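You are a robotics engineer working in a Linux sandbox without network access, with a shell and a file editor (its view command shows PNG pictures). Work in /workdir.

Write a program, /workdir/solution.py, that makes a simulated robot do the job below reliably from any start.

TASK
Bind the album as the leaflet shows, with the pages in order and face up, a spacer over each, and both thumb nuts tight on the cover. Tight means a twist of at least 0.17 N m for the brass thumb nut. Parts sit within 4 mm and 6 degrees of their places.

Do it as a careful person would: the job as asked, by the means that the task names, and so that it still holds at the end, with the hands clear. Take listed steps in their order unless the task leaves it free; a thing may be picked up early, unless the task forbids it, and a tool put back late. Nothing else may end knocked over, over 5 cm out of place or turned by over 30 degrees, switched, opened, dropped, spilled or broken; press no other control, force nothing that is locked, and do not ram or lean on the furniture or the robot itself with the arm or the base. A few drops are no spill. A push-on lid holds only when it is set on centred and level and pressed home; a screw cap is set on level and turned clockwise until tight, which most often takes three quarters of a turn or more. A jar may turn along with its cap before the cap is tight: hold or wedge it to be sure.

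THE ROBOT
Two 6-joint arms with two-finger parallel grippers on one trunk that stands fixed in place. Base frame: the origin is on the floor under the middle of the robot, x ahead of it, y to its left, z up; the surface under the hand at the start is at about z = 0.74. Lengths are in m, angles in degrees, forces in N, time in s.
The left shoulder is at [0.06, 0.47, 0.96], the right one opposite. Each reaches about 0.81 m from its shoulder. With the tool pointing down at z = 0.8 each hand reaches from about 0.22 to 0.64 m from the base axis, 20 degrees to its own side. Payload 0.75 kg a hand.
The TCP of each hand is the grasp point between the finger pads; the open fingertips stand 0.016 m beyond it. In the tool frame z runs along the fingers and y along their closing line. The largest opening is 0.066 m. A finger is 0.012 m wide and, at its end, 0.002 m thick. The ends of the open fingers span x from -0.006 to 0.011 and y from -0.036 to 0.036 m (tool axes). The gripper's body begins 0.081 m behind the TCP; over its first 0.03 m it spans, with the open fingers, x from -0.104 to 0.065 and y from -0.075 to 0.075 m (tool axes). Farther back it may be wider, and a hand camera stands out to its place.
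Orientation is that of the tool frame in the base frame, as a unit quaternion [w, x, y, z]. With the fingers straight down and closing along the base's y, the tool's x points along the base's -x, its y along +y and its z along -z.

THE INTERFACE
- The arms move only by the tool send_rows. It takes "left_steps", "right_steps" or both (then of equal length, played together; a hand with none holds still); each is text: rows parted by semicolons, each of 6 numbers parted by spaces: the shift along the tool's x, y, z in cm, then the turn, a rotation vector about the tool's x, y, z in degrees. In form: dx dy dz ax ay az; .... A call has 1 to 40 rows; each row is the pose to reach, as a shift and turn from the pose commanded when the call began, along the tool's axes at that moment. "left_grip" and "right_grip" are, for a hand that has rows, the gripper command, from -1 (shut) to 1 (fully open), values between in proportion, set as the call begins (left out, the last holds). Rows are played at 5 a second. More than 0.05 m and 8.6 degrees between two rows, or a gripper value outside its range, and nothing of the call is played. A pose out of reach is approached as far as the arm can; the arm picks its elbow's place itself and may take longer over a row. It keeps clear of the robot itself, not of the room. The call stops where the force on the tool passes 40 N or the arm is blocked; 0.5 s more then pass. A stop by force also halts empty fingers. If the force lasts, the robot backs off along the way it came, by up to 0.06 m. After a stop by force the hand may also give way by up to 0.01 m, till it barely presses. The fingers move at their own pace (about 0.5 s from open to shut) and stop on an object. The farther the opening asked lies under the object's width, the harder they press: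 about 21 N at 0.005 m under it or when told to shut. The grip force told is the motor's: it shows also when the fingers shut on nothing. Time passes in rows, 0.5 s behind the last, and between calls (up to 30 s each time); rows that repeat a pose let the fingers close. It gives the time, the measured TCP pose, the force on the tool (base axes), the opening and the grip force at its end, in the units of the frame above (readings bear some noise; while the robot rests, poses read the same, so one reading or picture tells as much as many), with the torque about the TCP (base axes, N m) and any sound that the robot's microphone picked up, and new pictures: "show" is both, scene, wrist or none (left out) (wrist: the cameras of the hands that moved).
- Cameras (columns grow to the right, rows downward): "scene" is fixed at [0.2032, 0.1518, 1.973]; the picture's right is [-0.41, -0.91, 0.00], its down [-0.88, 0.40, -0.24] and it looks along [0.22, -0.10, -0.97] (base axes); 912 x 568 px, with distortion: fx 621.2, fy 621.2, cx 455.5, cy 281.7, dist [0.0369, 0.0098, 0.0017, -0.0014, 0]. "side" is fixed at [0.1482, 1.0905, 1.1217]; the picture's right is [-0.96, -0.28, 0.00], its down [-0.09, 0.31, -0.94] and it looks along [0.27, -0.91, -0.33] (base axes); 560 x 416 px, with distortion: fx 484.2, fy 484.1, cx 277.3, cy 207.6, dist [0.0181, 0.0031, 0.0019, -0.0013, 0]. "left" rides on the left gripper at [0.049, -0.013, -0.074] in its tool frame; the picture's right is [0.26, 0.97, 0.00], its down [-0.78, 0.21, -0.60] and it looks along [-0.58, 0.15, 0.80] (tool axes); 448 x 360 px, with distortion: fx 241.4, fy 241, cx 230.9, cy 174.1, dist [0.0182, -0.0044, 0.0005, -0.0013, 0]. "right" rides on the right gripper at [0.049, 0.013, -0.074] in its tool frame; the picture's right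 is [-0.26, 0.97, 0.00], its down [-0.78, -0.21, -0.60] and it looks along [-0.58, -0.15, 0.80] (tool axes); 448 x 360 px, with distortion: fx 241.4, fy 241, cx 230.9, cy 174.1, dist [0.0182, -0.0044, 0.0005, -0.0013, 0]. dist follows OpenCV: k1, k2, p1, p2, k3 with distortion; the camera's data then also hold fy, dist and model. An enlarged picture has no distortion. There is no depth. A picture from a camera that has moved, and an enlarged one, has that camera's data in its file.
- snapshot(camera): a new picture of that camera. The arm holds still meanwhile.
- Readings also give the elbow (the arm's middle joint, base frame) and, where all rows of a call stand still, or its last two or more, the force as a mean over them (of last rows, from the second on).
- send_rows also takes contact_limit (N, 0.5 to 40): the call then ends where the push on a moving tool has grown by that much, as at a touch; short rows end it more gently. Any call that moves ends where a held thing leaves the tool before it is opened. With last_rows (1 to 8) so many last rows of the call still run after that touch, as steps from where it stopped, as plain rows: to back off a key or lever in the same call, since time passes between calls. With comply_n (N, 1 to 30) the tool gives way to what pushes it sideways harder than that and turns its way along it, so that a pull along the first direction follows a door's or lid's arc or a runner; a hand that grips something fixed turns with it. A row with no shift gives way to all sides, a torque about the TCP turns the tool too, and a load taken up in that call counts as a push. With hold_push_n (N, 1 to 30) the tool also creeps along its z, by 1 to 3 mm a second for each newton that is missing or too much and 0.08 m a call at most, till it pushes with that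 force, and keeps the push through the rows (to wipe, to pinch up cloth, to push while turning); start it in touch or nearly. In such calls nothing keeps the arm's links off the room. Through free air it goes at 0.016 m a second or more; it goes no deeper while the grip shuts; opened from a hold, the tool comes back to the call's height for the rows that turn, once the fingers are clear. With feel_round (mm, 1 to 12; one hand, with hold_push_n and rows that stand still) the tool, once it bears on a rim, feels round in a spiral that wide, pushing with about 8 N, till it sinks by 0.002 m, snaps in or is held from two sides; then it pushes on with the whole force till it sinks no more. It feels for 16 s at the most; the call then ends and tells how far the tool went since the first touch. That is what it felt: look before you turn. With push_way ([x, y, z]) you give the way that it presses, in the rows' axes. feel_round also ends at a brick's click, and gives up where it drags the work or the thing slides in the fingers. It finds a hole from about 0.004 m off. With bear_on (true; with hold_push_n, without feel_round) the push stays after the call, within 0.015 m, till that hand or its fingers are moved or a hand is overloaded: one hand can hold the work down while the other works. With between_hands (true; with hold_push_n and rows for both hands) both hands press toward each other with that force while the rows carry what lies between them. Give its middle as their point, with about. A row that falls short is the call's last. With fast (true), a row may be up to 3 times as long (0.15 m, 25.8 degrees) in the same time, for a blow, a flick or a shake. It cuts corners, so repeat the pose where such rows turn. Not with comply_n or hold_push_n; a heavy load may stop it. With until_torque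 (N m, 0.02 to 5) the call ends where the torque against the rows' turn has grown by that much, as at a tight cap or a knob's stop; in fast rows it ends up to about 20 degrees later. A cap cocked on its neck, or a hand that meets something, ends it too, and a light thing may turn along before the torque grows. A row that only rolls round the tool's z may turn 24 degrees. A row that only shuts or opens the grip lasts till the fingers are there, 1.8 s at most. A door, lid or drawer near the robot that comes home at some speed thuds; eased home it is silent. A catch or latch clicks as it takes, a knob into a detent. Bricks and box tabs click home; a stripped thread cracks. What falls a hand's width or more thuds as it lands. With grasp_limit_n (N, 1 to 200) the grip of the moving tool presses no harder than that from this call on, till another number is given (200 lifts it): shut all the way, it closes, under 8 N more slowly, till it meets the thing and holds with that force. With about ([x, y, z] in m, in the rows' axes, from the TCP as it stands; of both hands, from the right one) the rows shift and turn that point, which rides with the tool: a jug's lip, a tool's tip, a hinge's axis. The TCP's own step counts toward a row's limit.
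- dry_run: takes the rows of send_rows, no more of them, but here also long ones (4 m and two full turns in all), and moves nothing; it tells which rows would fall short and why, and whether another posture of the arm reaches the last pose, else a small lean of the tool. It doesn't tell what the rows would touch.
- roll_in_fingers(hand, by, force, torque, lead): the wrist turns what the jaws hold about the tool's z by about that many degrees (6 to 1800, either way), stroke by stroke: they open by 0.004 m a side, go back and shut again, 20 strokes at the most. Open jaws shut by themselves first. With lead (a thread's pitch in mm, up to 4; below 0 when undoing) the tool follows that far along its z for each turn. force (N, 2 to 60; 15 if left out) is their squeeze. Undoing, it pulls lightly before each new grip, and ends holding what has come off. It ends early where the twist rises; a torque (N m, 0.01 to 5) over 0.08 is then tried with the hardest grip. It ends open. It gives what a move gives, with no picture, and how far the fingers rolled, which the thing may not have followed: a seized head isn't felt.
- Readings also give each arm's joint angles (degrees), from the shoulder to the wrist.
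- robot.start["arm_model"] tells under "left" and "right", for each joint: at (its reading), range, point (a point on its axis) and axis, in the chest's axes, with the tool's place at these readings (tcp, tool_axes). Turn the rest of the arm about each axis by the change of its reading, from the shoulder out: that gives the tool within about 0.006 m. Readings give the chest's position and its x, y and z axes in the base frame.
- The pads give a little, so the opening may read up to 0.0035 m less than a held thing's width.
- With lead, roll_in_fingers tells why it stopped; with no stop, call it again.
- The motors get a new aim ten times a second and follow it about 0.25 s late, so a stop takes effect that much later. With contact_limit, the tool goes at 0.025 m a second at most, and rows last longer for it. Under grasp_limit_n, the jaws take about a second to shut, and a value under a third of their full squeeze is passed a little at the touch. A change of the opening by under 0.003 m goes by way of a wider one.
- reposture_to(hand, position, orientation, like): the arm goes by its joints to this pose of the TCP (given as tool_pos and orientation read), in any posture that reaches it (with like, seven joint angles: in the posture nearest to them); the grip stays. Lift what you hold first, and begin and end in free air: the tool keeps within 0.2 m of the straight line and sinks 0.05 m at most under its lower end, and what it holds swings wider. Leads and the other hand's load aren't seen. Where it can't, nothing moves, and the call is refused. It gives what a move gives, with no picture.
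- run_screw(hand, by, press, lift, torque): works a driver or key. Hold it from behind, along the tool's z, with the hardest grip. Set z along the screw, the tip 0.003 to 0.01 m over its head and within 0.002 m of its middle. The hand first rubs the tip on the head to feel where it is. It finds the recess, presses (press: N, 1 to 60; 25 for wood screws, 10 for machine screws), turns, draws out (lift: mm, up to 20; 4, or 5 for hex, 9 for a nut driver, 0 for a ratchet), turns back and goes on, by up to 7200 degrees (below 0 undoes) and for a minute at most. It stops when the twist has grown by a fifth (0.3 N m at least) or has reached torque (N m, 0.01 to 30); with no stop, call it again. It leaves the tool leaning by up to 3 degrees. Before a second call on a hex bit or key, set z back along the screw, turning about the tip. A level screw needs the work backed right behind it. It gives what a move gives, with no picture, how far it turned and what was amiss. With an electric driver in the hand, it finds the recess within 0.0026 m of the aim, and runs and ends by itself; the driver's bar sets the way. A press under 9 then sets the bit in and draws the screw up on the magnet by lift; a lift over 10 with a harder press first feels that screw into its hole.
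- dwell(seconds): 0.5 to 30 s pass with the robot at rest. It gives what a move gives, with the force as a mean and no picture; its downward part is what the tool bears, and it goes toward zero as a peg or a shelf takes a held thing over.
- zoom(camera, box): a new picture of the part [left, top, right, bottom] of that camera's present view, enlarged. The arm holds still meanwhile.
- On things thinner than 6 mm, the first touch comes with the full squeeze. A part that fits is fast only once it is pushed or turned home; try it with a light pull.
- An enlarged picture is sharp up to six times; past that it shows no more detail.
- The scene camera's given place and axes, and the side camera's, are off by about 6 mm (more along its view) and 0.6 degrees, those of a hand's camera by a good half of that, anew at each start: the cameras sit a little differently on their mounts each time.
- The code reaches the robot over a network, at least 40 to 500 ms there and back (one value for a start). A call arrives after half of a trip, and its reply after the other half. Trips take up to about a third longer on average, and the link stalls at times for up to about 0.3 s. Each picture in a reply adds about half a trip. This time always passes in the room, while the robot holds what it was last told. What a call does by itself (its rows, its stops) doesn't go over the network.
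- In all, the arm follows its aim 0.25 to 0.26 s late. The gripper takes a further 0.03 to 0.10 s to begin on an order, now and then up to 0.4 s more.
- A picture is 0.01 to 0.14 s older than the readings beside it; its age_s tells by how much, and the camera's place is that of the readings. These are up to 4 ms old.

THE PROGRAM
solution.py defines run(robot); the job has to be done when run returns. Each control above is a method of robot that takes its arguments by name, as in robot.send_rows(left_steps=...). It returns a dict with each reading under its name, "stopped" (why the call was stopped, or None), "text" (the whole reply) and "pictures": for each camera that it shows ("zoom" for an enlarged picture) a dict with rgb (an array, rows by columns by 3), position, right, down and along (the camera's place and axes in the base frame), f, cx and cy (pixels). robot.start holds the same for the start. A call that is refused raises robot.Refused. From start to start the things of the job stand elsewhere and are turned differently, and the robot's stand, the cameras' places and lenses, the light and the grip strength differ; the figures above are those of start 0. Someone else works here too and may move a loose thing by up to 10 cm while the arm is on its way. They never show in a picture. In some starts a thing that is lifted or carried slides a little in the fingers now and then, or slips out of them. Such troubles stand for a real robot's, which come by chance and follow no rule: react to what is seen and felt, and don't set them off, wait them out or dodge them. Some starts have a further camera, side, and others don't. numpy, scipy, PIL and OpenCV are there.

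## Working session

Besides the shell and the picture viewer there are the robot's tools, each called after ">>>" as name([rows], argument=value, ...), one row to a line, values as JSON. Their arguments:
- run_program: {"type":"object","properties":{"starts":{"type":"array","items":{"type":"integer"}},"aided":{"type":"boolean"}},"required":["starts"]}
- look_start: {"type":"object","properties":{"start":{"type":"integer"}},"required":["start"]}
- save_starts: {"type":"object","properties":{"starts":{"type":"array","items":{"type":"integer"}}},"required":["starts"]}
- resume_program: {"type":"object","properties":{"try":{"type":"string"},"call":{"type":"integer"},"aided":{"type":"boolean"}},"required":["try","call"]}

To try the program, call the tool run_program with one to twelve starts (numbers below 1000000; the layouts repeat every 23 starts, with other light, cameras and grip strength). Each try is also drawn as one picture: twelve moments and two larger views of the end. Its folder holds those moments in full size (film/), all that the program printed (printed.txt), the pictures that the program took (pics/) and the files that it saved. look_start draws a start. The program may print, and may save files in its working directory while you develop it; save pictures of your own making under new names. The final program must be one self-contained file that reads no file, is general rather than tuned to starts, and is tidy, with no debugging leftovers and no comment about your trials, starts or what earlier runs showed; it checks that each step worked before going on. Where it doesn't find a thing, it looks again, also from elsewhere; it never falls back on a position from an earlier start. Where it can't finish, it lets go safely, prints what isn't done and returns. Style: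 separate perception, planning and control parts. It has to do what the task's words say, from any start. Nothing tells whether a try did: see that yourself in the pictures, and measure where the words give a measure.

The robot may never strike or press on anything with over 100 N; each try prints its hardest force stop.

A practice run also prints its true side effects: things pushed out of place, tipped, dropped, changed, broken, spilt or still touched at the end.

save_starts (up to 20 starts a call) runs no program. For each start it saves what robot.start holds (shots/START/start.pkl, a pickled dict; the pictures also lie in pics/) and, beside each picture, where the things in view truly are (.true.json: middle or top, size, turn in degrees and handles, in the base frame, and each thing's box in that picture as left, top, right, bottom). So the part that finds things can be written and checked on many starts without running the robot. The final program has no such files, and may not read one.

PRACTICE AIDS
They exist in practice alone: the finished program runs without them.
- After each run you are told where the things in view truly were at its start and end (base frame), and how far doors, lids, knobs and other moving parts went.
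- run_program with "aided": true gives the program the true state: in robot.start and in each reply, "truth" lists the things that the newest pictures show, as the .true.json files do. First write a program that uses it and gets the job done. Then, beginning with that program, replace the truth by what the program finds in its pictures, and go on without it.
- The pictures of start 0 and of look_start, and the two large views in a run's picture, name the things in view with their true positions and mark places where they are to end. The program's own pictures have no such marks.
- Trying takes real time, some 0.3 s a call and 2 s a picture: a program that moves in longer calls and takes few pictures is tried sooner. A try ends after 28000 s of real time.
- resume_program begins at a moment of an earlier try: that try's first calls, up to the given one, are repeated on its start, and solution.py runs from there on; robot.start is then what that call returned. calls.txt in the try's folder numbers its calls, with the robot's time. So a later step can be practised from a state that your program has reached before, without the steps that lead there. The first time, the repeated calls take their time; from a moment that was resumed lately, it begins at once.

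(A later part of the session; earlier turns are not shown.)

```bash
cd /workdir && wc -l dev/src/*.py && cat dev/src/s0_base.py dev/src/s1_parts.py
```

```text
  216 dev/src/s0_base.py
  175 dev/src/s1_parts.py
  242 dev/src/s2_vision.py
  162 dev/src/s3_find.py
   85 dev/src/s3x_sight.py
  294 dev/src/s4_plan.py
  178 dev/src/s5_arm.py
  232 dev/src/s6_job.py
  172 dev/src/s7_bind.py
  171 dev/src/s8_nuts.py
   44 dev/src/s9_main.py
 1971 total
"""Binds a post album with two arms.

The right arm threads every part on the posts while the left arm's camera
watches from the side. Both arms carry parts to where the right arm can work.
Poses are 4x4 matrices. A hand's pose is that of the point between its
fingertips, with the tool's axes. Lengths are in m, angles in degrees.
"""
import collections
import contextlib
import functools
import itertools

import cv2
import numpy as np
from scipy.fft import irfft2, rfft2
from scipy.ndimage import map_coordinates
from scipy.spatial.transform import Rotation

MM = 0.001
TABLE = 0.74
UP = np.array([0.0, 0.0, 1.0])


class Trouble(Exception):
    """A step did not work."""


# =============================================================================
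# Geometry
# =============================================================================

def shift(x=0.0, y=0.0, z=0.0):
    pose = np.eye(4)
    pose[:3, 3] = x, y, z
    return pose


def turn(x=0.0, y=0.0, z=0.0):
    """The pose of a rotation vector."""
    pose = np.eye(4)
    pose[:3, :3] = cv2.Rodrigues(np.radians([x, y, z]))[0]
    return pose


def flat(x, y, yaw, z=TABLE):
    return shift(x, y, z) @ turn(z=yaw)


def inverse(pose):
    return np.linalg.inv(pose)


def place_of(pose):
    return pose[:3, 3].copy()


def yaw_of(pose):
    return np.degrees(np.arctan2(pose[1, 0] - pose[0, 1], pose[0, 0] + pose[1, 1]))


def lean_of(pose):
    return np.degrees(np.arccos(min(1.0, abs(pose[2, 2]))))


def turn_of(pose):
    return Rotation.from_matrix(pose[:3, :3]).as_rotvec(degrees=True)


def carry(pose, points):
    return np.asarray(points, float) @ pose[:3, :3].T + pose[:3, 3]


def offset(start, end):
    """Shift and rotation vector, in outer axes, that take one pose to another."""
    return np.r_[place_of(end) - place_of(start), turn_of(end @ inverse(start))]


def displaced(pose, by):
    """The pose after an offset."""
    result = turn(*by[3:]) @ pose
    result[:3, 3] = pose[:3, 3] + by[:3]
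    return result


def raised(pose, height):
    return shift(z=height) @ pose


def wrapped(angle, period=360.0):
    return (angle + period / 2) % period - period / 2


def length(vectors):
    return np.linalg.norm(vectors, axis=-1)


def unit(vectors):
    return vectors / np.maximum(length(vectors), 1e-12)[..., None]


def sides_of(points):
    """Outward normals and offsets of the sides of the convex hull round points in a plane."""
    hull = cv2.convexHull(points.astype(np.float32))[:, 0].astype(float)
    sides = unit(np.roll(hull, -1, 0) - hull)
    normals = np.c_[sides[:, 1], -sides[:, 0]]
    return normals, (hull * normals).sum(1)


def distance_to(polygon, points):
    """About how far points lie outside a convex polygon; below 0 inside."""
    normals, offsets = sides_of(polygon)
    return (points[..., :2] @ normals.T - offsets).max(-1)


DOWN = turn(y=180)


# =============================================================================
# The arms' build
# =============================================================================

TIP = shift(0.0026, 0.0, 0.016)


def rolled(hand, angle):
    """A hand's pose after a turn of its last joint."""
    return hand @ inverse(TIP) @ turn(z=angle) @ TIP


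class Linkage:
    """Kinematics, sag and friction of one arm."""

    UPPER, CRANK, FORE, HAND = 0.3, 0.06, 0.3, 0.2
    LOWEST = np.array([-110.0, -60.0, 26.0, -75.0, 12.0, -173.0])
    HIGHEST = np.array([110.0, 73.0, 150.0, 75.0, 123.0, 173.0])

    def __init__(self, side):
        self.mirror = -1 if side == "left" else 1
        self.shoulder = np.array([0.06, -0.47 * self.mirror, 0.96])

    def frames(self, q):
        """The frame at each joint, and the hand's."""
        m = self.mirror
        links = (shift(*self.shoulder) @ turn(z=m * q[0]), turn(y=q[1]),
                 shift(self.CRANK, 0, self.UPPER) @ turn(y=q[2]),
                 shift(z=self.FORE) @ turn(z=m * q[3]), turn(y=q[4]), turn(z=m * q[5]),
                 shift(z=self.HAND) @ TIP)
        return list(itertools.accumulate(links, np.matmul))

    def hand(self, q):
        return self.frames(q)[-1]

    def joints(self, hand):
        """Joint angles for one hand pose or many; too far, the elbow comes out straight."""
        wrist = hand[..., :3, :] @ np.r_[-place_of(TIP) - self.HAND * UP, 1] - self.shoulder
        x, y, z = np.moveaxis(wrist, -1, 0)
        upper, crank = np.hypot(self.CRANK, self.UPPER), np.arctan2(self.CRANK, self.UPPER)
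        bend = np.arccos(np.clip((length(wrist) ** 2 - upper ** 2 - self.FORE ** 2) / (2 * upper * self.FORE), -1, 1))
        slope = np.arctan2(np.hypot(x, y), z) + np.arctan2(upper * np.sin(bend), self.FORE + upper * np.cos(bend))
        swing = np.arctan2(y, x)
        across = np.stack([-np.sin(swing), np.cos(swing), 0 * x], -1)
        along = np.stack([np.cos(swing) * np.sin(slope), np.sin(swing) * np.sin(slope), np.cos(slope)], -1)
        rest = np.stack([np.cross(across, along), across, along], -2) @ hand[..., :3, :3]
        m = self.mirror
        return np.degrees(np.stack([m * swing, slope - bend - crank, bend + crank,
                                    m * np.arctan2(rest[..., 1, 2], rest[..., 0, 2]),
                                    np.arccos(np.clip(rest[..., 2, 2], -1, 1)),
                                    m * np.arctan2(rest[..., 2, 1], -rest[..., 2, 0])], -1))

    def slack(self, q):
        """Degrees to the nearest limit of a joint; below 0 the posture is out of reach."""
        return np.minimum(q - self.LOWEST, self.HIGHEST - q).min(-1)

    def swing(self, start, end, step=0.033):
        """Hand poses, ends included, that swing about the shoulder and keep the wrist within its range."""
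        centre = self.shoulder * [1, 1, 0]
        ends = []
        for pose in (start, end):
            x, y, z = place_of(pose) - centre
            ends.append(np.r_[self.joints(pose), np.hypot(x, y), np.arctan2(y, x), z])
        rows = int(length(place_of(end) - place_of(start)) / step) + 1
        while True:
            poses = [start]
            for between in np.linspace(*ends, rows + 1)[1:-1]:
                pose = self.hand(between[:6])
                radius, bearing, z = between[6:]
                pose[:3, 3] = centre + [radius * np.cos(bearing), radius * np.sin(bearing), z]
                poses.append(pose)
            poses.append(end)
            changes = np.array([offset(a, b) for a, b in zip(poses, poses[1:])])
            excess = max(length(changes[:, :3]).max() / step, length(changes[:, 3:]).max() / 7.3)
            if excess <= 1:
                return poses
            rows = int(rows * excess) + 1

    def axes(self, frames):
        m = self.mirror
        return np.array([m * frames[0][:3, 2], frames[1][:3, 1], frames[2][:3, 1],
                         m * frames[3][:3, 2], frames[4][:3, 1], m * frames[5][:3, 2]])

    def play(self, q):
        """Least and most that each joint comes to rest beyond its aim."""
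        frames = self.frames(q)
        shoulder, _, elbow, wrist, _, _, hand = (place_of(frame) for frame in frames)
        fore = (wrist - elbow) + 0.5 * (hand - wrist)
        weights = [0 * UP, elbow - shoulder + 0.6 * fore, fore] + 2 * [hand - wrist] + [0 * UP]
        load = (self.axes(frames) * np.cross(weights, -UP)).sum(1)
        sag = load * [0, 3.3, 1.6, 3.3, 3.0, 0]
        friction = [0.27, 0.2, 0.3, 0.15, 0.12, 0.29] + abs(load) * [0, 1.45, 0.6, 0.5, 0.5, 0]
        return sag - friction, sag + friction

    def lead_for(self, q, force):
        """How far the joints' aims must lead for an upright hand to press straight down with a force in N."""
        frames = self.frames(q)
        levers = [place_of(frames[-1]) - place_of(frame) for frame in frames[:6]]
        return (self.axes(frames) * np.cross(levers, -force * UP)).sum(1) * [0, 0.7, 0.65, 0, 0, 0]


# =============================================================================
# The parts
# =============================================================================

def box(x0, x1, y0, y1):
    return np.array([[x0, y0], [x1, y0], [x1, y1], [x0, y1]], float)


def ring(x, y, radii, corners=20, phase=0.0):
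    """A polygon round a point; several radii take turns."""
    angles = np.radians(phase) + np.arange(corners) * 2 * np.pi / corners
    return [x, y] + np.resize(radii, corners)[:, None] * np.c_[np.cos(angles), np.sin(angles)]


class Outline:
    """Points along a part's edges. Corners are given in mm."""

    def __init__(self):
        self.rows = np.zeros((0, 9))
        self.rods = []

    def edge(self, start, end, spacing, side=(0, 0, 0)):
        """A straight edge; with a side, it shows only from that side."""
        start, end = np.array(start, float), np.array(end, float)
        count = max(1, int(length(end - start) / spacing))
        points = start + np.outer((np.arange(count) + 0.5) / count, end - start)
        rest = np.tile(np.r_[unit(end - start), side], (count, 1))
        self.rows = np.r_[self.rows, np.c_[points * MM, rest]]
        return self

    def loop(self, corners, z, spacing=2.5, side=0):
        """A level polygon whose edges count from outside (side 1), from inside (-1) or always."""
        for a, b in zip(corners, np.roll(corners, -1, 0)):
            self.edge([*a, z], [*b, z], spacing, side * np.array([b[1] - a[1], a[0] - b[0], 0]))
        return self

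    def rod(self, x, y, radius, heights):
        """An upright cylinder, whose flanks depend on the point of view."""
        self.rods.append((np.array([[x, y, z] for z in heights]) * MM, radius * MM))
        return self

    def seen_from(self, eye):
        points, tangents, sides = np.split(self.rows, 3, axis=1)
        facing = ((eye - points) * sides).sum(1) >= 0
        for axis, radius in self.rods:
            flank = radius * unit(np.cross(eye - axis[0], UP))
            points = np.r_[points, axis + flank, axis - flank]
            tangents = np.r_[tangents, np.tile(UP, (2 * len(axis), 1))]
            facing = np.r_[facing, np.ones(2 * len(axis), bool)]
        return points, tangents, facing


class Kind:
    """What one kind of part looks like and where it is gripped.

    A part's frame lies on its underside, midway between its holes, with x
    away from the spine. Lengths are given in mm and kept in m.
    """

    def __init__(self, name, body, thickness, height, paint, grips, period=360):
        self.name, self.period, self.paints = name, period, [paint]
        self.body = body * MM
        self.thickness, self.height = thickness * MM, height * MM
        self.grips = [(np.array(point) * MM, way, width * MM) for point, way, width in grips]
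        self.middle = np.r_[(self.body.min(0) + self.body.max(0)) / 2, 0.0]
        self.radius = length(self.body - self.middle[:2]).max()
        self.outline = Outline().loop(body, thickness, side=0 if thickness > 5 else -1).loop(body, 0, side=1)

    def with_holes(self):
        for y in POSTS:
            self.outline.loop(ring(0, y, 3.1, 12), self.thickness / MM)
        return self


POSTS = (-32, 32)
POST_TOP = 73 * MM
MAT, WOOD, BLUE, DARK = (66, 65, 63), (212, 178, 125), (55, 73, 103), (25, 22, 20)


def page(name, colour, photo, tab, ornament, ways):
    body = np.r_[box(-14, 138, -54, 54)[:2], box(138, 151, tab - 9, tab + 9), box(-14, 138, -54, 54)[2:]]
    paint = [(body, colour), (box(12.5, 62.5, -33, 41), (235, 232, 225)), (box(14.5, 60.5, -31, 4), photo[0]),
             (box(14.5, 60.5, 4, 39), photo[1]), (ornament, WOOD)]
    grips = [((86 + out * np.cos(np.radians(way)), out * np.sin(np.radians(way)), 2), way, width)
             for way, width, out in ways]
    kind = Kind(name + " page", body, 2, 11, paint, grips).with_holes()
    kind.outline.loop(ornament, 11)
    return kind


HOUSE = np.array([[71, -15], [101, -15], [101, 5], [86, 18], [71, 5]], float)
PAGES = [
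    page("orange", (238, 142, 58), ((70, 50, 80), (170, 100, 85)), -41, ring(86, 0, 16, 32),
         [(way, 32, 0) for way in range(0, 180, 20)]),
    page("green", (90, 160, 86), ((85, 115, 65), (185, 195, 210)), -20, HOUSE, [(0, 30, 0), (90, 33, 1.5)]),
    page("purple", (150, 92, 178), ((45, 40, 42), (55, 45, 48)), 0, ring(86, 0, (19, 11.5), 10, 90),
         [(way, 33, 2.5) for way in range(18, 360, 72)]),
    page("yellow", (240, 218, 75), ((130, 180, 170), (140, 180, 220)), 20, ring(86, 0, 18, 6),
         [(way, 31, 0) for way in (30, 90, 150)]),
    page("pink", (238, 155, 172), ((90, 125, 65), (180, 190, 205)), 41, ring(86, 0, (18, 16, 13, 16), 24),
         [(way, 31, 0) for way in (30, 90, 150)]),
]

BOARD, PLAQUE, LINING = box(-15.7, 139.7, -55.7, 55.7), box(44, 106, -17, 17), box(15, 135, -50, 50)
STRIPS = box(23, 134, 32, 44.5), box(23, 134, -44.5, -32)
COVER = Kind("cover", BOARD, 5, 14, [(BOARD, BLUE), (PLAQUE, WOOD)] + [(s, (230, 140, 165)) for s in STRIPS],
             [((66, 0, 5), 90, 34)]).with_holes()
COVER.outline.loop(PLAQUE, 14).loop(STRIPS[0], 5).loop(STRIPS[1], 5)

BACK = Kind("back", BOARD, 5, 73, [(BOARD, BLUE), (LINING, (228, 215, 180))],
            [((0, y, 22), way, 5) for y in POSTS for way in range(-60, 61, 20)])
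BACK.outline.loop(LINING, 5)
for post in POSTS:
    BACK.outline.rod(0, post, 2.5, range(8, 64, 4))

BAR = box(-11, 11, -54, 54)
SPACER = Kind("spacer", BAR, 9, 9, [(BAR, (175, 140, 98))] + [(ring(0, y, 3.1), DARK) for y in POSTS],
              [((0, y, 0), way, (22 + 12 * abs(np.sin(np.radians(way)))) / np.cos(np.radians(way)))
               for y in (0, -30, 30) for way in (0, -20, 20, -38, 38, -50, 50)], period=180).with_holes()
for corner in BAR:
    SPACER.outline.edge([*corner, 0.5], [*corner, 8.5], 1.0, [corner[0], 0, 0])

DISC, BORE = ring(0, 0, 12, 32), ring(0, 0, 2.65, 16)
NUT = Kind("nut", DISC, 12, 12, [(DISC, (135, 102, 42)), (BORE, DARK)],
           [((0, 0, 2), way, 24) for way in range(0, 180, 15)], period=0)
NUT.paints.append([(DISC, (255, 240, 150)), (BORE, (70, 55, 25))])
NUT.outline = Outline().loop(DISC, 12, 1.0).loop(DISC, 3, 1.0, side=1).loop(BORE, 12)

STACK = [kind for sheet in PAGES for kind in (sheet, SPACER)] + [COVER]
KIT = [BACK] + STACK + [NUT, NUT]


def level_of(count):
    """The height of the stack with so many parts on the back."""
    return BACK.thickness + sum(kind.thickness for kind in STACK[:count])


def album_outline(count, whole):
    """The edges of the back and its posts under so many parts; if whole, also those of the parts."""
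    outline = Outline().loop(BOARD, 4.7, 1.5, side=-1).loop(BOARD, 0.3, 1.5, side=1)
    for y in POSTS:
        outline.rod(0, y, 2.38, np.arange(level_of(count) / MM + 1.5, 72.5, 0.6))
        outline.loop(ring(0, y, 2.2, 12), 72.8, side=-1)
    if count == 0:
        outline.loop(LINING, 5)
    for index, kind in enumerate(STACK[:count] if whole else []):
        outline.rows = np.r_[outline.rows, kind.outline.rows + np.eye(9)[2] * level_of(index)]
    return outline


def block(kind, pose, margin):
    """The box that a part fills, grown by a margin in mm."""
    low, high = kind.body.min(0) / MM, kind.body.max(0) / MM
    return pose, (*low - margin, -margin), (*high + margin, kind.thickness / MM + margin)


def finger_outline(opening):
    """The edges of both fingers that stand out in the hand's own camera."""
    outline = Outline()
    for side in (1, -1):
        tip = np.array([0.0, side * opening / 2 / MM, 0.0])
        inner, outer = np.array([-0.349, 0.095 * side, -1]), np.array([0.202, 0.431 * side, -1])
        heel, toe = tip + [-4.85, 0, 0], tip + [4.95, 1.93 * side, 0]
        outline.edge(tip + [-3, 0, 0], tip + [3, 0, 0], 0.6)
        outline.edge(heel + 2 * inner, heel + 20 * inner, 1.0).edge(toe + 2 * outer, toe + 14 * outer, 0.8)
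    return outline


def finger_corners(opening, side):
    """Corners round one finger, in the hand's frame."""
    corners = np.array([[6, -1, 1], [-6, -1, 1], [6, 3, 1], [-6, 3, 1], [12, 9, -16], [-19, 2, -38],
                        [12, 45, -30], [0, 60, -45], [-25, 50, -60], [-29, 4, -62]])
    return (corners * MM + [0, opening / 2, 0]) * [1, side, 1]
```

```bash
cd /workdir && cat dev/src/s8_nuts.py dev/src/s9_main.py dev/x8.py dev/devlog.py dev/build.sh
```

```text
class Fastener:
    """Runs the thumb nuts down the posts and tightens them, guided by the worker's own camera."""

    CLOSE_UP = [90, 30, 370, 255]
    HOVER, PLUNGE, HIGH = 2.5 * MM, 8 * MM, 38 * MM
    STARTED, SEATED, PITCH = POST_TOP - 4 * MM, level_of(len(STACK)), 0.8 * MM
    OPEN, STROKE = 50 * MM, 150
    PRESS, SNUG, TIGHT = 11.0, 0.12, 0.25
    GRIP = Grasp(NUT, ((0, 0, 2.3 * MM), 90, 24 * MM), 180, 0).hold

    def __init__(self, bench):
        self.bench, self.arm = bench, bench.arms[WORKER]
        self.hold = None
        self.play = np.eye(4)
        self.begun = set()

    def post(self, y):
        """The frame at the foot of a post."""
        return self.bench.album.pose @ shift(y=y * MM) @ self.play

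    def find_cover(self, view, reach, yaws=(0,)):
        """Takes the album's pose from that of its cover."""
        lift = shift(z=self.SEATED - COVER.thickness)
        pose, share = sight_cover(view, self.bench.album.pose @ lift, reach, yaws)
        say("cover share %.2f" % share, mmdeg(offset(self.bench.album.pose @ lift, pose)))  # DEV
        note("cover", view=view, pose=pose, guess=self.bench.album.pose @ lift)  # DEV
        if share < 0.45:
            raise Trouble("the album is not where it was")
        self.bench.album.pose = flat(*pose[:2, 3], yaw_of(pose), pose[2, 3] - lift[2, 3])

    def come_over(self, y):
        """Takes the hand high over a post, with its camera over the cover, and finds the album."""
        self.bench.park(WATCHER)
        self.play = np.eye(4)
        hover = self.post(y) @ shift(z=POST_TOP + self.HIGH) @ self.hold
        if self.bench.move:
            self.bench.carry_to(hover, show="wrist")
        else:
            self.bench.travel(self.arm, hover, grip=self.OPEN, show="wrist")
        self.find_cover(self.arm.take_bearings(), 15 * MM, (0, -5, 5, -10, 10))

    def measure(self, y, with_post=False):
        """Finds the held nut and the album in a close-up; gives the nut's pose at the post."""
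        view = self.arm.view(self.CLOSE_UP)
        nut, share = sight_nut(view, self.arm.pose @ inverse(self.hold), 4 * MM, 1.5 * MM)
        say("held nut share %.2f" % share, mmdeg(offset(self.arm.pose @ inverse(self.hold), nut)))  # DEV
        note("nut", view=view, pose=nut)  # DEV
        if share < 0.4:
            raise Trouble("the nut is not in the hand as it should be")
        self.hold = inverse(nut) @ self.arm.pose
        view.hide(carry(nut, [[*corner, z] for corner in 1.08 * NUT.body for z in (0, NUT.thickness)]))
        self.find_cover(view, 4 * MM)
        if with_post:
            foot = self.bench.album.pose @ shift(y=y * MM)
            pose, share = sight_post(view, foot)
            self.play = shift(*np.clip(place_of(inverse(foot) @ pose)[:2], -MM, MM) * (share > 0.5))
            say("post share %.2f" % share, np.round(place_of(inverse(foot) @ pose) * 1e3, 2))  # DEV
        say("nut rel", np.round(offset(np.eye(4), inverse(self.post(y)) @ nut) * [1e3, 1e3, 1e3, 1, 1, 1], 2))  # DEV
        return inverse(self.post(y)) @ nut

    def start_nut(self, y):
        """Sets a nut on a post and gives it its first turn."""
        hold = self.bench.fetch(NUT)
        thing = self.bench.move.thing
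        self.hold = turn(z=-np.degrees(np.arctan2(hold[1, 0], hold[0, 0]))) @ hold
        self.come_over(y)
        self.arm.settle(self.post(y) @ shift(z=POST_TOP + self.HIGH) @ self.hold, 0.8)
        self.measure(y, with_post=True)
        for dx, dy in ((0, 0), (0, 0), (0.9, 0), (-0.9, 0), (0, 0.9), (0, -0.9)):
            self.arm.settle(self.post(y) @ shift(z=POST_TOP + 6 * MM) @ self.hold, 0.8)
            self.measure(y)
            nut = self.post(y) @ shift(dx * MM, dy * MM, POST_TOP + self.HOVER)
            self.arm.line_up(nut @ self.hold, place_of(nut)[None], 0.45 * MM)
            self.arm.sink(nut @ self.hold, raised(nut, -self.PLUNGE) @ self.hold, 0.002)
            say("plunged", mmdeg(offset(self.post(y), self.arm.pose @ inverse(self.hold))))  # DEV
            place = place_of(self.measure(y))
            if place[2] < (POST_TOP + self.STARTED) / 2 and length(place[:2]) < 2 * MM:
                break
        else:
            raise Trouble("the nut does not go on its post")
        self.begun.add(y)
        self.bench.use_up(thing)
        try:
            self.stroke(self.STROKE, 23, self.SNUG, self.PRESS / 3)
        finally:
            self.bench.let_go()

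    def stroke(self, end, step, torque, press):
        """Turns the gripped nut while pressing the album to the table; tells whether the torque rose."""
        self.arm.bear_down(press)
        force = self.arm.read("force")  # DEV
        start = self.arm.q[5]  # DEV
        stopped = self.arm.roll(end, step, until_torque=torque)
        say("stroke", torque, stopped, "%.0f" % (self.arm.q[5] - start), force, self.arm.read("opening"), self.arm.read("moment"), "z %.1f" % ((self.arm.pose[2, 3] - TABLE) / MM))  # DEV
        if not stopped:
            self.arm.bear_down(0.0)
        return stopped and self.arm.read("opening") > 18 * MM

    def find_nut(self, y):
        """Goes with open fingers to the nut on a post; gives its pose, or None if it is not there."""
        self.hold = self.GRIP
        self.come_over(y)
        guess = self.post(y) @ shift(z=(self.STARTED + self.SEATED) / 2)
        self.arm.settle(raised(guess, 0.018) @ self.GRIP, 0.8)
        view = self.arm.view(self.CLOSE_UP)
        nut, share = sight_nut(view, guess, 4 * MM, 2 * MM)
        say("find nut share %.2f" % share, mmdeg(offset(self.post(y), nut)))  # DEV
        note("nut", view=view, pose=nut)  # DEV
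        return nut if share > 0.5 else None

    def take_hold(self, nut):
        """Turns the open hand back, centres it on a nut and grips; gives the nut's pose."""
        self.arm.roll(-self.STROKE, 23, grip=self.OPEN, show="wrist")
        for _ in range(3):
            view = self.arm.view()
            seen, share = sight_nut(view, nut, 5 * MM, 0.5 * MM)
            say("regrip share %.2f" % share, mmdeg(offset(nut, seen))[:3])  # DEV
            note("nut", view=view, pose=seen)  # DEV
            if share < 0.4:
                raise Trouble("the nut is not on its post")
            self.bench.album.pose = shift(*offset(nut, seen)[:2]) @ self.bench.album.pose
            nut = flat(*seen[:2, 3], np.degrees(np.arctan2(*self.arm.pose[1::-1, 0])), nut[2, 3])
            miss = offset(nut @ self.GRIP, self.arm.pose)
            say("  miss", mmdeg(miss))  # DEV
            if length(miss[:2]) < 1.1 * MM and abs(miss[2]) < 1.2 * MM and length(miss[3:]) < 1.3:
                break
            self.arm.settle(nut @ self.GRIP, 0.6, show="wrist")
        self.arm.move(self.arm.pose, grip=32 * MM)
        self.arm.set_grip(0.0)
        say("gripped", self.arm.read("opening"))  # DEV
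        if not 18 * MM < self.arm.read("opening") < 26 * MM:
            raise Trouble("the fingers missed the nut")
        return nut

    def drive(self, nut, snug=False):
        """Runs a nut down in quick strokes until it is snug, then slowly until it is tight."""
        seat = self.bench.album.pose[2, 3] + self.SEATED
        for _ in range(16):
            nut = self.take_hold(nut)
            start = self.arm.q[5]
            if snug:
                stopped = self.stroke(start + 100, 4, self.TIGHT, self.PRESS)
            else:
                stopped = self.stroke(self.STROKE, 23, self.SNUG, self.PRESS)
            advance = self.arm.q[5] - start
            self.arm.set_grip(self.OPEN, rows=2)
            if snug and stopped:
                return
            snug = stopped
            nut = raised(nut, -np.clip(advance / 360 * self.PITCH, 0, max(nut[2, 3] - seat, 0)))
        raise Trouble("the nut does not get tight")

    def fasten(self, y):
        """Puts a nut on a post, unless it is there, and makes it tight."""
        nut = self.find_nut(y) if y in self.begun else None
        if nut is None:
            if y in self.begun:
                self.begun.remove(y)
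                self.bench.loose.append(NUT)
            self.start_nut(y)
            nut = self.post(y) @ shift(z=self.STARTED - self.PITCH / 2)
        self.drive(nut)

    def check(self, y):
        """Sees that a nut sits on the cover, and tries it once more."""
        nut = self.find_nut(y)
        if nut is None or (inverse(self.post(y)) @ nut)[2, 3] > self.SEATED + 2.5 * MM:
            raise Trouble("the nut does not sit on the cover")
        self.drive(self.post(y) @ shift(z=self.SEATED), snug=True)


# =============================================================================
# The job
# =============================================================================

def steps_of(bench):
    binder, fastener = Binder(bench), Fastener(bench)
    return ([("mapping the table", bench.set_up), ("setting out the back", bench.set_out_back)]
            + [(f"threading the {kind.name}", functools.partial(binder.add, kind)) for kind in STACK]
            + [("fastening a nut", functools.partial(fastener.fasten, y)) for y in POSTS]
            + [("checking a nut", functools.partial(fastener.check, y)) for y in POSTS])


def work(bench, steps):
    """Takes the steps in order, each in several attempts; gives the names of those that are not done."""
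    troubles = (Trouble, bench.robot.Refused, ValueError, cv2.error)

    def insist(action):
        for _ in range(3):
            with contextlib.suppress(*troubles):
                return action()
            say("stand down failed")  # DEV

    for index, (name, step) in enumerate(steps):
        checkpoint(name, (bench, steps[index:]))  # DEV
        for _ in range(6):
            try:
                step()
                break
            except troubles as trouble:
                print(f"While {name}: {trouble}")
                say("TROUBLE", name, trouble, "" if isinstance(trouble, Trouble) else traceback.format_exc())  # DEV
                insist(bench.recover)
        else:
            return [name for name, _ in steps[index:]]
    insist(bench.stand_down)
    return []


def run(robot):
    bench = Bench(robot)
    undone = work(bench, steps_of(bench))
    print("Not done: " + ", ".join(undone) if undone else "The album is bound.")


def run(robot):
    robot = Counted(robot); t0 = time.time()
    try:
        bench = Bench(robot)
        undone = work(bench, steps_of(bench))
        print("Not done: " + ", ".join(undone) if undone else "The album is bound.")
    except Exception:
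        say(traceback.format_exc()); print(traceback.format_exc()[-600:])
    say('real', time.time() - t0)
    save_log()


import pickle, traceback, time
LOG = []
TEXT = []
def note(tag, **kw):
    for k, v in list(kw.items()):
        if isinstance(v, View):
            kw[k] = dict(rgb=v.rgb.astype(np.uint8), f=v.focal[0], fy=v.focal[1], cx=v.centre[0], cy=v.centre[1], dist=v.dist, pose=v.pose.copy(), hidden=np.packbits(v.hidden))
    LOG.append((tag, kw))
def say(*a):
    TEXT.append('[%d] ' % CALLS[0] + ' '.join(str(x) for x in a))
def mmdeg(o):
    return np.round(np.asarray(o) * [1e3, 1e3, 1e3, 1, 1, 1][:len(o)], 1)
CALLS = [0]
class Counted:
    def __init__(self, robot): self._r = robot; self.start = robot.start; self.Refused = robot.Refused
    def __getattr__(self, name):
        f = getattr(self._r, name)
        def call(**kw):
            r = f(**kw); CALLS[0] += 1
            LOG.append(('call', dict(name=name, kw=kw, reply={k: v for k, v in r.items() if k not in ('pictures',)})))
            return r
        return call
def save_log():
    pickle.dump(LOG, open('log.pkl', 'wb'))
    open('say.txt', 'w').write('\n'.join(TEXT) + '\n')
np.set_printoptions(suppress=True, linewidth=200)
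import io, sys as _sys
def _freeze(o):
    if isinstance(o, Kind): return ('Kind', o.name)
    if isinstance(o, Counted): return ('robot',)
    if isinstance(o, type) and globals().get(o.__name__) is o: return ('class', o.__name__)
def checkpoint(tag, state):
    f = io.BytesIO(); p = pickle.Pickler(f); p.persistent_id = _freeze; p.dump(state)
    STATES[CALLS[0]] = f.getvalue(); say('CHECKPOINT', tag)
STATES = {}
def restore(folder, call, robot):
    def thaw(i):
        return robot if i[0] == 'robot' else globals()[i[1]] if i[0] == 'class' else {k.name: k for k in KIT}[i[1]]
    u = pickle.Unpickler(io.BytesIO(pickle.load(open(f'/workdir/runs/{folder}/states.pkl', 'rb'))[call])); u.persistent_load = thaw
    CALLS[0] = call
    return u.load()
_save = save_log
def save_log():
    _save(); pickle.dump(STATES, open('states.pkl', 'wb'))
#!/bin/bash
cd /workdir && LC_ALL=C && cat $(ls dev/src/s*.py) dev/devlog.py dev/$1 > solution.py && python -c "import solution" && (python -m pyflakes solution.py 2>/dev/null | grep -v redefinition | head)
```

```bash
cd /workdir && cat dev/src/s5_arm.py dev/src/s6_job.py
```

```text
# =============================================================================
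# Control: one arm
# =============================================================================

class Stopped(Trouble):
    """A call ended before its last row."""


class Arm:
    """Moves one hand to true poses, against sag, friction and reading errors."""

    def __init__(self, robot, side):
        self.robot, self.side = robot, side
        self.linkage = LINKAGES[side]
        self.reply = robot.start
        self.command = self.reading
        self.error = np.zeros(6)
        self.errors = []
        self.trim = np.zeros(6)
        self.mount = (shift(*-place_of(TIP)) @ shift(0.049, 0.013 * self.linkage.mirror, -0.0736)
                      @ turn(z=90 + 14.85 * self.linkage.mirror) @ turn(x=-36.65))

    def read(self, name):
        return self.reply[f"{self.side}_{name}"]

    @property
    def reading(self):
        w, x, y, z = self.read("orientation")
        pose = shift(*self.read("tool_pos"))
        pose[:3, :3] = Rotation.from_quat([x, y, z, w]).as_matrix()
        return pose @ TIP

    @property
    def q(self):
        return self.linkage.joints(self.reading)

    @property
    def pose(self):
        """Where the hand truly is, as far as known."""
        return displaced(self.reading, self.error)

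    def joints_at(self, pose):
        """The joint readings at a true pose."""
        return self.linkage.joints(displaced(pose, -self.error))

    def expect_error(self, pose):
        """The reading error to expect at a pose, from the nearest postures seen."""
        if not self.errors:
            return np.zeros(6)
        postures, errors = map(np.array, zip(*self.errors))
        distance = length((postures - self.linkage.joints(pose)) * [1, 1, 1, 1, 1, 0.15])
        weight = np.linspace(1, 2, len(errors)) / (distance + 3) ** 4
        return weight @ errors / (weight.sum() + 1 / 60 ** 4)

    def send(self, commands, grip=None, **options):
        """Plays a list of commanded poses."""
        if "show" in options:
            commands = commands + commands[-1:]
        if grip is not None:
            options[f"{self.side}_grip"] = float(np.clip(2 * grip / WIDEST - 1, -1, 1))
        for first in range(0, len(commands), 40):
            batch = commands[first:first + 40]
            steps = [TIP @ inverse(self.command) @ pose @ inverse(TIP) for pose in batch]
            rows = [np.r_[100 * place_of(step), turn_of(step)] for step in steps]
            text = "; ".join(" ".join(f"{value:.4f}" for value in row) for row in rows)
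            self.reply = self.robot.send_rows(**{f"{self.side}_steps": text}, **options)
            self.command = batch[-1]
            if self.reply["stopped"]:
                say("stopped", self.side, self.reply["stopped"])  # DEV
                self.command = self.aim_for(self.pose, self.q)
                raise Stopped(f"the {self.side} arm was {self.reply['stopped']}")

    def aim_for(self, pose, start):
        """The command that brings the joints from start to rest at a true pose."""
        q = self.joints_at(pose)
        least, most = self.linkage.play(q)
        way = np.clip((q - start) / 0.25, -1, 1)
        return self.linkage.hand(q - (least + most) / 2 + way * (most - least) / 2)

    @staticmethod
    def line(start, end, step):
        change = offset(start, end)
        rows = int(max(length(change[:3]) / step, length(change[3:]) / 8.3)) + 1
        return [displaced(start, change * (row + 1) / rows) for row in range(rows)]

    def move(self, *poses, step=0.03, far=False, **options):
        """Goes through true poses on straight lines; if far, the reading error changes on the way."""
        commands, q = [self.command], self.q
        for pose in poses:
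            if far:
                self.error = self.expect_error(pose)
            commands += self.line(commands[-1], self.aim_for(pose, q), step)
            q = self.joints_at(pose)
        self.send(commands[1:], **options)
        if "out of reach" in self.reply["text"]: say("reach", self.side, [l for l in self.reply["text"].split("\n") if "out of reach" in l][0][-110:])  # DEV
        if length(place_of(self.reading) - place_of(self.command)) > 0.035:
            raise Trouble(f"the {self.side} arm fell short")

    def aim_from_above(self, pose):
        """Joint angles at a true pose, the aims that bring them there while sinking, and a run-up to these."""
        q, below = self.joints_at(pose), self.joints_at(raised(pose, -0.01))
        least, most = self.linkage.play(q)
        way = np.where((below - q) * [0, 1, 1, 0, 1, 0] < 0, -1, 1)
        aim = q - np.where(way > 0, least, most) + self.trim
        return q, aim, aim - way * (most - least + 0.5)

    def settle(self, pose, learning=0.4, **options):
        """Sinks to a true pose, each joint always coming from the same side, and learns from the miss."""
        q, aim, run_up = self.aim_from_above(pose)
        command, run_up = self.linkage.hand(aim), raised(self.linkage.hand(run_up), 3 * MM)
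        self.send(self.line(self.command, run_up, 0.02) + [run_up] + self.line(run_up, command, 0.005) + [command],
                  **options)
        self.trim = np.clip(self.trim + learning * np.clip(q - self.q, -1, 1), -2, 2)

    def line_up(self, pose, points, tolerance):
        """Settles until some points, given at the pose, lie well over their places."""
        for attempt in range(12):
            self.settle(pose)
            miss = carry(self.pose @ inverse(pose), points) - points
            say("  settle", np.round(miss * 1e3, 2).tolist())  # DEV
            if length(miss * [1, 1, 0.3]).max() < tolerance * (1 + attempt / 12):
                break

    def sink(self, start, end, step=0.004):
        """Goes on from one true pose to a lower one, with the joints loaded as they are."""
        aim = self.linkage.joints(self.command) + self.aim_from_above(end)[1] - self.aim_from_above(start)[1]
        commands = self.line(self.command, self.linkage.hand(aim), step)
        self.send(commands + commands[-1:])

    def bear_down(self, force):
        """Presses on what the hand holds or touches; a force of 0 eases off."""
        aim = self.linkage.joints(self.aim_for(self.pose, self.q)) + self.linkage.lead_for(self.q, force)
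        commands = self.line(self.command, self.linkage.hand(aim), 0.015)
        self.send(commands + commands[-1:])

    def roll(self, end, step, **options):
        """Turns the last joint alone to an angle; tells whether a rising torque ended that."""
        angle = end - self.q[5]
        angles = np.linspace(0, angle, int(abs(angle) / step) + 2)[1:]
        try:
            self.send([rolled(self.command, part) for part in angles], **options)
        except Stopped as stop:
            if "torque" not in str(stop):
                raise
            return True
        return False

    def reposture(self, pose):
        """Goes to a pose by the joints; this also tells the commanded pose anew."""
        tool = pose @ inverse(TIP)
        x, y, z, w = Rotation.from_matrix(tool[:3, :3]).as_quat()
        self.reply = self.robot.reposture_to(hand=self.side, position=place_of(tool).tolist(),
                                             orientation=[float(v) for v in (w, x, y, z)])
        self.command = pose
        self.error = self.expect_error(pose)

    def set_grip(self, opening, rows=3):
        self.send([self.command] * rows, grip=opening)

    def view(self, box=None):
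        """The hand camera's newest view, or a part of it enlarged, with the fingers masked."""
        picture = self.robot.zoom(camera=self.side, box=box)["pictures"]["zoom"] if box else self.reply["pictures"][self.side]
        view = View(picture, self.pose @ self.mount)
        for side in (1, -1):
            view.hide(carry(self.pose, finger_corners(self.read("opening"), side)))
        return view

    def take_bearings(self):
        """Corrects the hand's turn and height by the mat's grid in the newest picture; gives the view."""
        view = self.view()
        camera = pose_from_grid(view)
        if camera is not None:
            self.error = offset(self.reading, camera @ inverse(self.mount)) * [0, 0, 1, 1, 1, 1]
            self.errors.append((self.q, self.error))
            view.pose, view.levelled = self.pose @ self.mount, True
        return view


# =============================================================================
# Control: handling parts on the table
# =============================================================================

class Bench:
    """Both arms, the table and the loose parts on it."""

    def __init__(self, robot):
        self.robot = robot
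        self.arms = {side: Arm(robot, side) for side in LINKAGES}
        self.drifts = {side: [] for side in LINKAGES}
        self.loose, self.ghosts = list(KIT), []
        self.scene = self.planner = self.move = None
        self.mapped = False
        self.count = 0

    @property
    def album(self):
        return self.planner.album

    def set_up(self):
        """Calibrates the hand cameras against the wall and maps the table."""
        for arm in self.arms.values():
            for pitch in (80, 95, 65):
                arm.reposture(shift(0.40, arm.linkage.shoulder[1], 1.15) @ turn(y=-pitch) @ DOWN)
                picture = self.robot.zoom(camera=arm.side, box=[110, 55, 350, 248])["pictures"]["zoom"]
                mount, share = camera_mount(View(picture, arm.mount), arm.read("opening"))
                say("mount", arm.side, "%.2f" % share, mmdeg(offset(arm.mount, mount)))  # DEV
                if share > 0.8:
                    arm.mount = mount
                    break
            arm.reposture(berth(arm.side))
        view = View(self.robot.snapshot(camera="scene")["pictures"]["scene"])
        camera = pose_from_grid(view)
        self.scene = view.pose = view.pose if camera is None else camera
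        self.planner = Planner(Table(view))
        say("table", camera is not None, np.round([self.planner.table.near, self.planner.table.left, self.planner.table.right, self.planner.table.leaflet[:, 0].min()], 3))  # DEV
        self.map_things(view)

    def park(self, *sides):
        for side in sides or self.arms:
            if length(place_of(self.arms[side].pose) - place_of(berth(side))) > 0.06:
                self.travel(self.arms[side], berth(side), grip=WIDEST)

    def map_things(self, view=None):
        """Finds the loose parts with the scene camera; those that it misses stay on the map until a hand does too."""
        if view is None:
            self.park()
            view = View(self.robot.snapshot(camera="scene")["pictures"]["scene"], self.scene)
        known = [self.album] if self.album else []
        if known:
            self.map_album(view)
        things = survey(view, self.planner.table, self.loose, known, self.ghosts)
        for old in self.planner.things:
            if old.kind in self.missing(things) and all(overlap(old, new) < 0.2 for new in things):
                things.append(old)
        self.planner.things, self.mapped = things, True
        say("map", len(things), "of", len(self.loose), [(t.kind.name, round(t.score, 2)) for t in things if t.score < 0.62])  # DEV
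        note("map", view=view, things=[(t.kind.name, t.pose, t.score) for t in things])  # DEV

    def map_album(self, view):
        """Follows the album, by its uppermost broad part, if that has clearly moved."""
        album = self.album
        count = max(index for index, kind in enumerate(KIT[:self.count + 1]) if kind is not SPACER)
        kind, level = KIT[count], level_of(count) - KIT[count].thickness
        match = search(view, kind, album.middle, (0.16, 0.16), z=TABLE + level)[0]
        pose = fit_outline(view, kind.outline, match.pose, LYING, (2, 1.5, 1))[0]
        pose = shift(*self.drift(WORKER)) @ flat(*pose[:2, 3], yaw_of(pose))
        change = offset(album.pose, pose)
        say("map album %.2f" % match.score, mmdeg(change))  # DEV
        if match.score > 0.6 and (length(change[:2]) > 0.015 or abs(change[5]) > 7):
            self.planner.album = Thing(BACK, pose)
            self.album.top = album.top

    def drift(self, side):
        """How far an arm's positions lie from the scene camera's."""
        return np.median(self.drifts[side] or [(0, 0)], axis=0)

    def missing(self, things):
        """The kinds of the loose parts that are not among some things."""
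        return list((collections.Counter(self.loose) - collections.Counter(t.kind for t in things)).elements())

    def scan(self):
        """Looks for missing parts with the hand cameras, from places all over the table."""
        planner = self.planner
        for side, hand in scan_poses():
            if not self.missing(planner.things):
                break
            self.park(*(other for other in self.arms if other != side))
            self.travel(self.arms[side], hand, grip=WIDEST, show="wrist")
            view = self.arms[side].take_bearings()
            centre = place_of(hand) + 0.12 * unit((place_of(hand) - view.eye) * [1, 1, 0])
            planner.things += survey(view, planner.table, self.missing(planner.things), planner.standing,
                                     region=(centre, (0.24, 0.24)))
            say("scan", side, [k.name for k in self.missing(planner.things)])  # DEV
            note("scan", view=view)  # DEV

    def travel(self, arm, goal, load=None, **options):
        arm.move(*self.planner.route(arm.side, arm.pose, goal, load), step=0.045, far=True, **options)

    def carry_to(self, goal, **options):
        """Travels with the held thing."""
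        thing, side, grasp, _ = self.move
        body = np.c_[thing.kind.body, np.zeros(len(thing.kind.body))]
        self.travel(self.arms[side], goal, carry(inverse(grasp.hold), body), **options)
        if not self.holds(self.arms[side], grasp):
            raise Trouble(f"the {thing.kind.name} slipped out")

    def look(self, arm, thing, spread):
        """Places a thing anew from the hand camera's newest picture; gives how far it lay from the map's pose."""
        view = arm.take_bearings()
        pose, quality = spot(view, thing, spread)
        say("look", arm.side, thing.kind.name, "grid", view.levelled, "quality %.2f" % quality, "moved", mmdeg(offset(thing.pose, pose)), "err", mmdeg(arm.error)[2:])  # DEV
        note("look", view=view, kind=thing.kind.name, pose=pose, before=thing.pose, q=arm.q, error=arm.error, side=arm.side)  # DEV
        if quality < 1.15:
            self.planner.things.remove(thing)
            self.ghosts.append(thing)
            raise Trouble(f"the {thing.kind.name} is not where it was")
        change = offset(thing.pose, pose)
        thing.pose = pose
        return change

    def pick(self, move):
        """Takes a thing, guided by the hand's camera. Gives its hold, or None if the thing calls for a new plan."""
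        thing, side, grasp, goal = move
        arm = self.arms[side]
        if side == WATCHER:
            self.park(WORKER)
        elif goal is not None or thing.middle[1] > -0.24:
            self.park(WATCHER)
        self.planner.mishaps[grasp] += 1
        for height, spread in zip((0.11, 0.06) if thing.kind is BACK else (0.08, 0.03), (0.03, 0.008)):
            hover = thing.pose @ grasp.reach @ shift(z=-height)
            if spread > 0.01:
                self.travel(arm, hover, grip=WIDEST, show="wrist")
            else:
                arm.move(hover, show="wrist")
            change = self.look(arm, thing, spread)
            if (length(change[:3]) > spread or length(change[3:]) > 8
                    or arm.linkage.slack(arm.joints_at(thing.pose @ grasp.reach)) < 1):
                return None
            if spread > 0.01 and thing.score:
                self.drifts[side].append(change[:2])
        hand = thing.pose @ grasp.reach
        arm.move(hand @ shift(z=-0.016), grip=grasp.opening)
        arm.move(hand, step=0.006)
        say("grasp off", mmdeg(offset(hand, arm.pose)))  # DEV
        self.mapped = False
        arm.set_grip(0.0, rows=4)
        say("closed", arm.read("opening"), arm.read("finger_force"), "off", mmdeg(offset(hand, arm.pose)))  # DEV
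        if not self.holds(arm, grasp):
            raise Trouble(f"the fingers missed the {thing.kind.name}")
        self.planner.mishaps[grasp] -= 1
        self.move, thing.held = move, True
        return inverse(thing.pose) @ arm.pose

    @staticmethod
    def holds(arm, grasp):
        return (1.5 * MM if grasp.width < 10 * MM else 16 * MM) < arm.read("opening") < grasp.width + 5 * MM

    def let_go(self):
        thing, side, grasp, _ = self.move
        self.move, thing.held = None, False
        self.arms[side].set_grip(grasp.opening)

    def place(self, pose):
        """Carries the held thing to a pose on the table and lets go."""
        thing, side, grasp, _ = self.move
        arm, hand = self.arms[side], pose @ grasp.hold
        self.carry_to(raised(hand, 0.02))
        arm.move(raised(hand, -1.5 * MM), step=0.006)
        say("placed", arm.read("opening"), mmdeg(offset(hand, arm.pose)))  # DEV
        thing.pose, thing.score = pose, 0.0
        self.let_go()
        arm.move(raised(hand, 0.03))

    def fetch(self, kind):
        """Moves things until the back lies at its site, or the worker holds another kind ready for the posts."""
        for _ in range(16):
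            if kind in self.missing(self.planner.things) and not any(t.kind is kind for t in self.planner.things):
                self.map_things()
                self.scan()
            move = self.planner.next_move(kind) if self.mapped else self.planner.direct_move(kind)
            if move is None:
                self.map_things()
                continue
            say("move", move.thing.kind.name, move.side, "tilt", move.grasp.tilt, "rough" * int(move.grasp.rough), np.round(move.thing.middle[:2], 3), "->", None if move.pose is None else (np.round(move.pose[:2, 3], 3), round(yaw_of(move.pose))))  # DEV
            hold = self.pick(move)
            if hold is None:
                continue
            if move.pose is None:
                return hold
            self.place(shift(*self.drift(move.side)) @ move.pose)
            if self.planner.is_site(move):
                return hold
        raise Trouble(f"the {kind.name} cannot be brought within reach")

    def use_up(self, thing):
        """Takes a thing off the list of loose parts."""
        if thing in self.planner.things:
            self.planner.things.remove(thing)
        self.loose.remove(thing.kind)

    def set_out_back(self):
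        """Brings the back to where both arms can work on it."""
        if self.missing(self.planner.things):
            self.scan()
        self.fetch(BACK)
        self.planner.album = next(thing for thing in self.planner.things if thing.kind is BACK)
        self.use_up(self.album)

    def stand_down(self):
        """Puts back what is held, opens the hands and takes them out of the way."""
        for side, arm in sorted(self.arms.items(), key=lambda item: item[0] != (self.move.side if self.move else WORKER)):
            if self.move and self.holds(arm, self.move.grasp):
                with contextlib.suppress(Trouble):
                    self.place(self.move.thing.pose)
            if self.move:
                self.let_go()
            if arm.read("opening") < 40 * MM:
                arm.set_grip(44 * MM)
            self.park(side)
            arm.reposture(berth(side))
        self.mapped = False

    def recover(self):
        """Clears the hands away after a step has failed, and sees how things lie."""
        self.stand_down()
        if self.planner:
            self.map_things()
```

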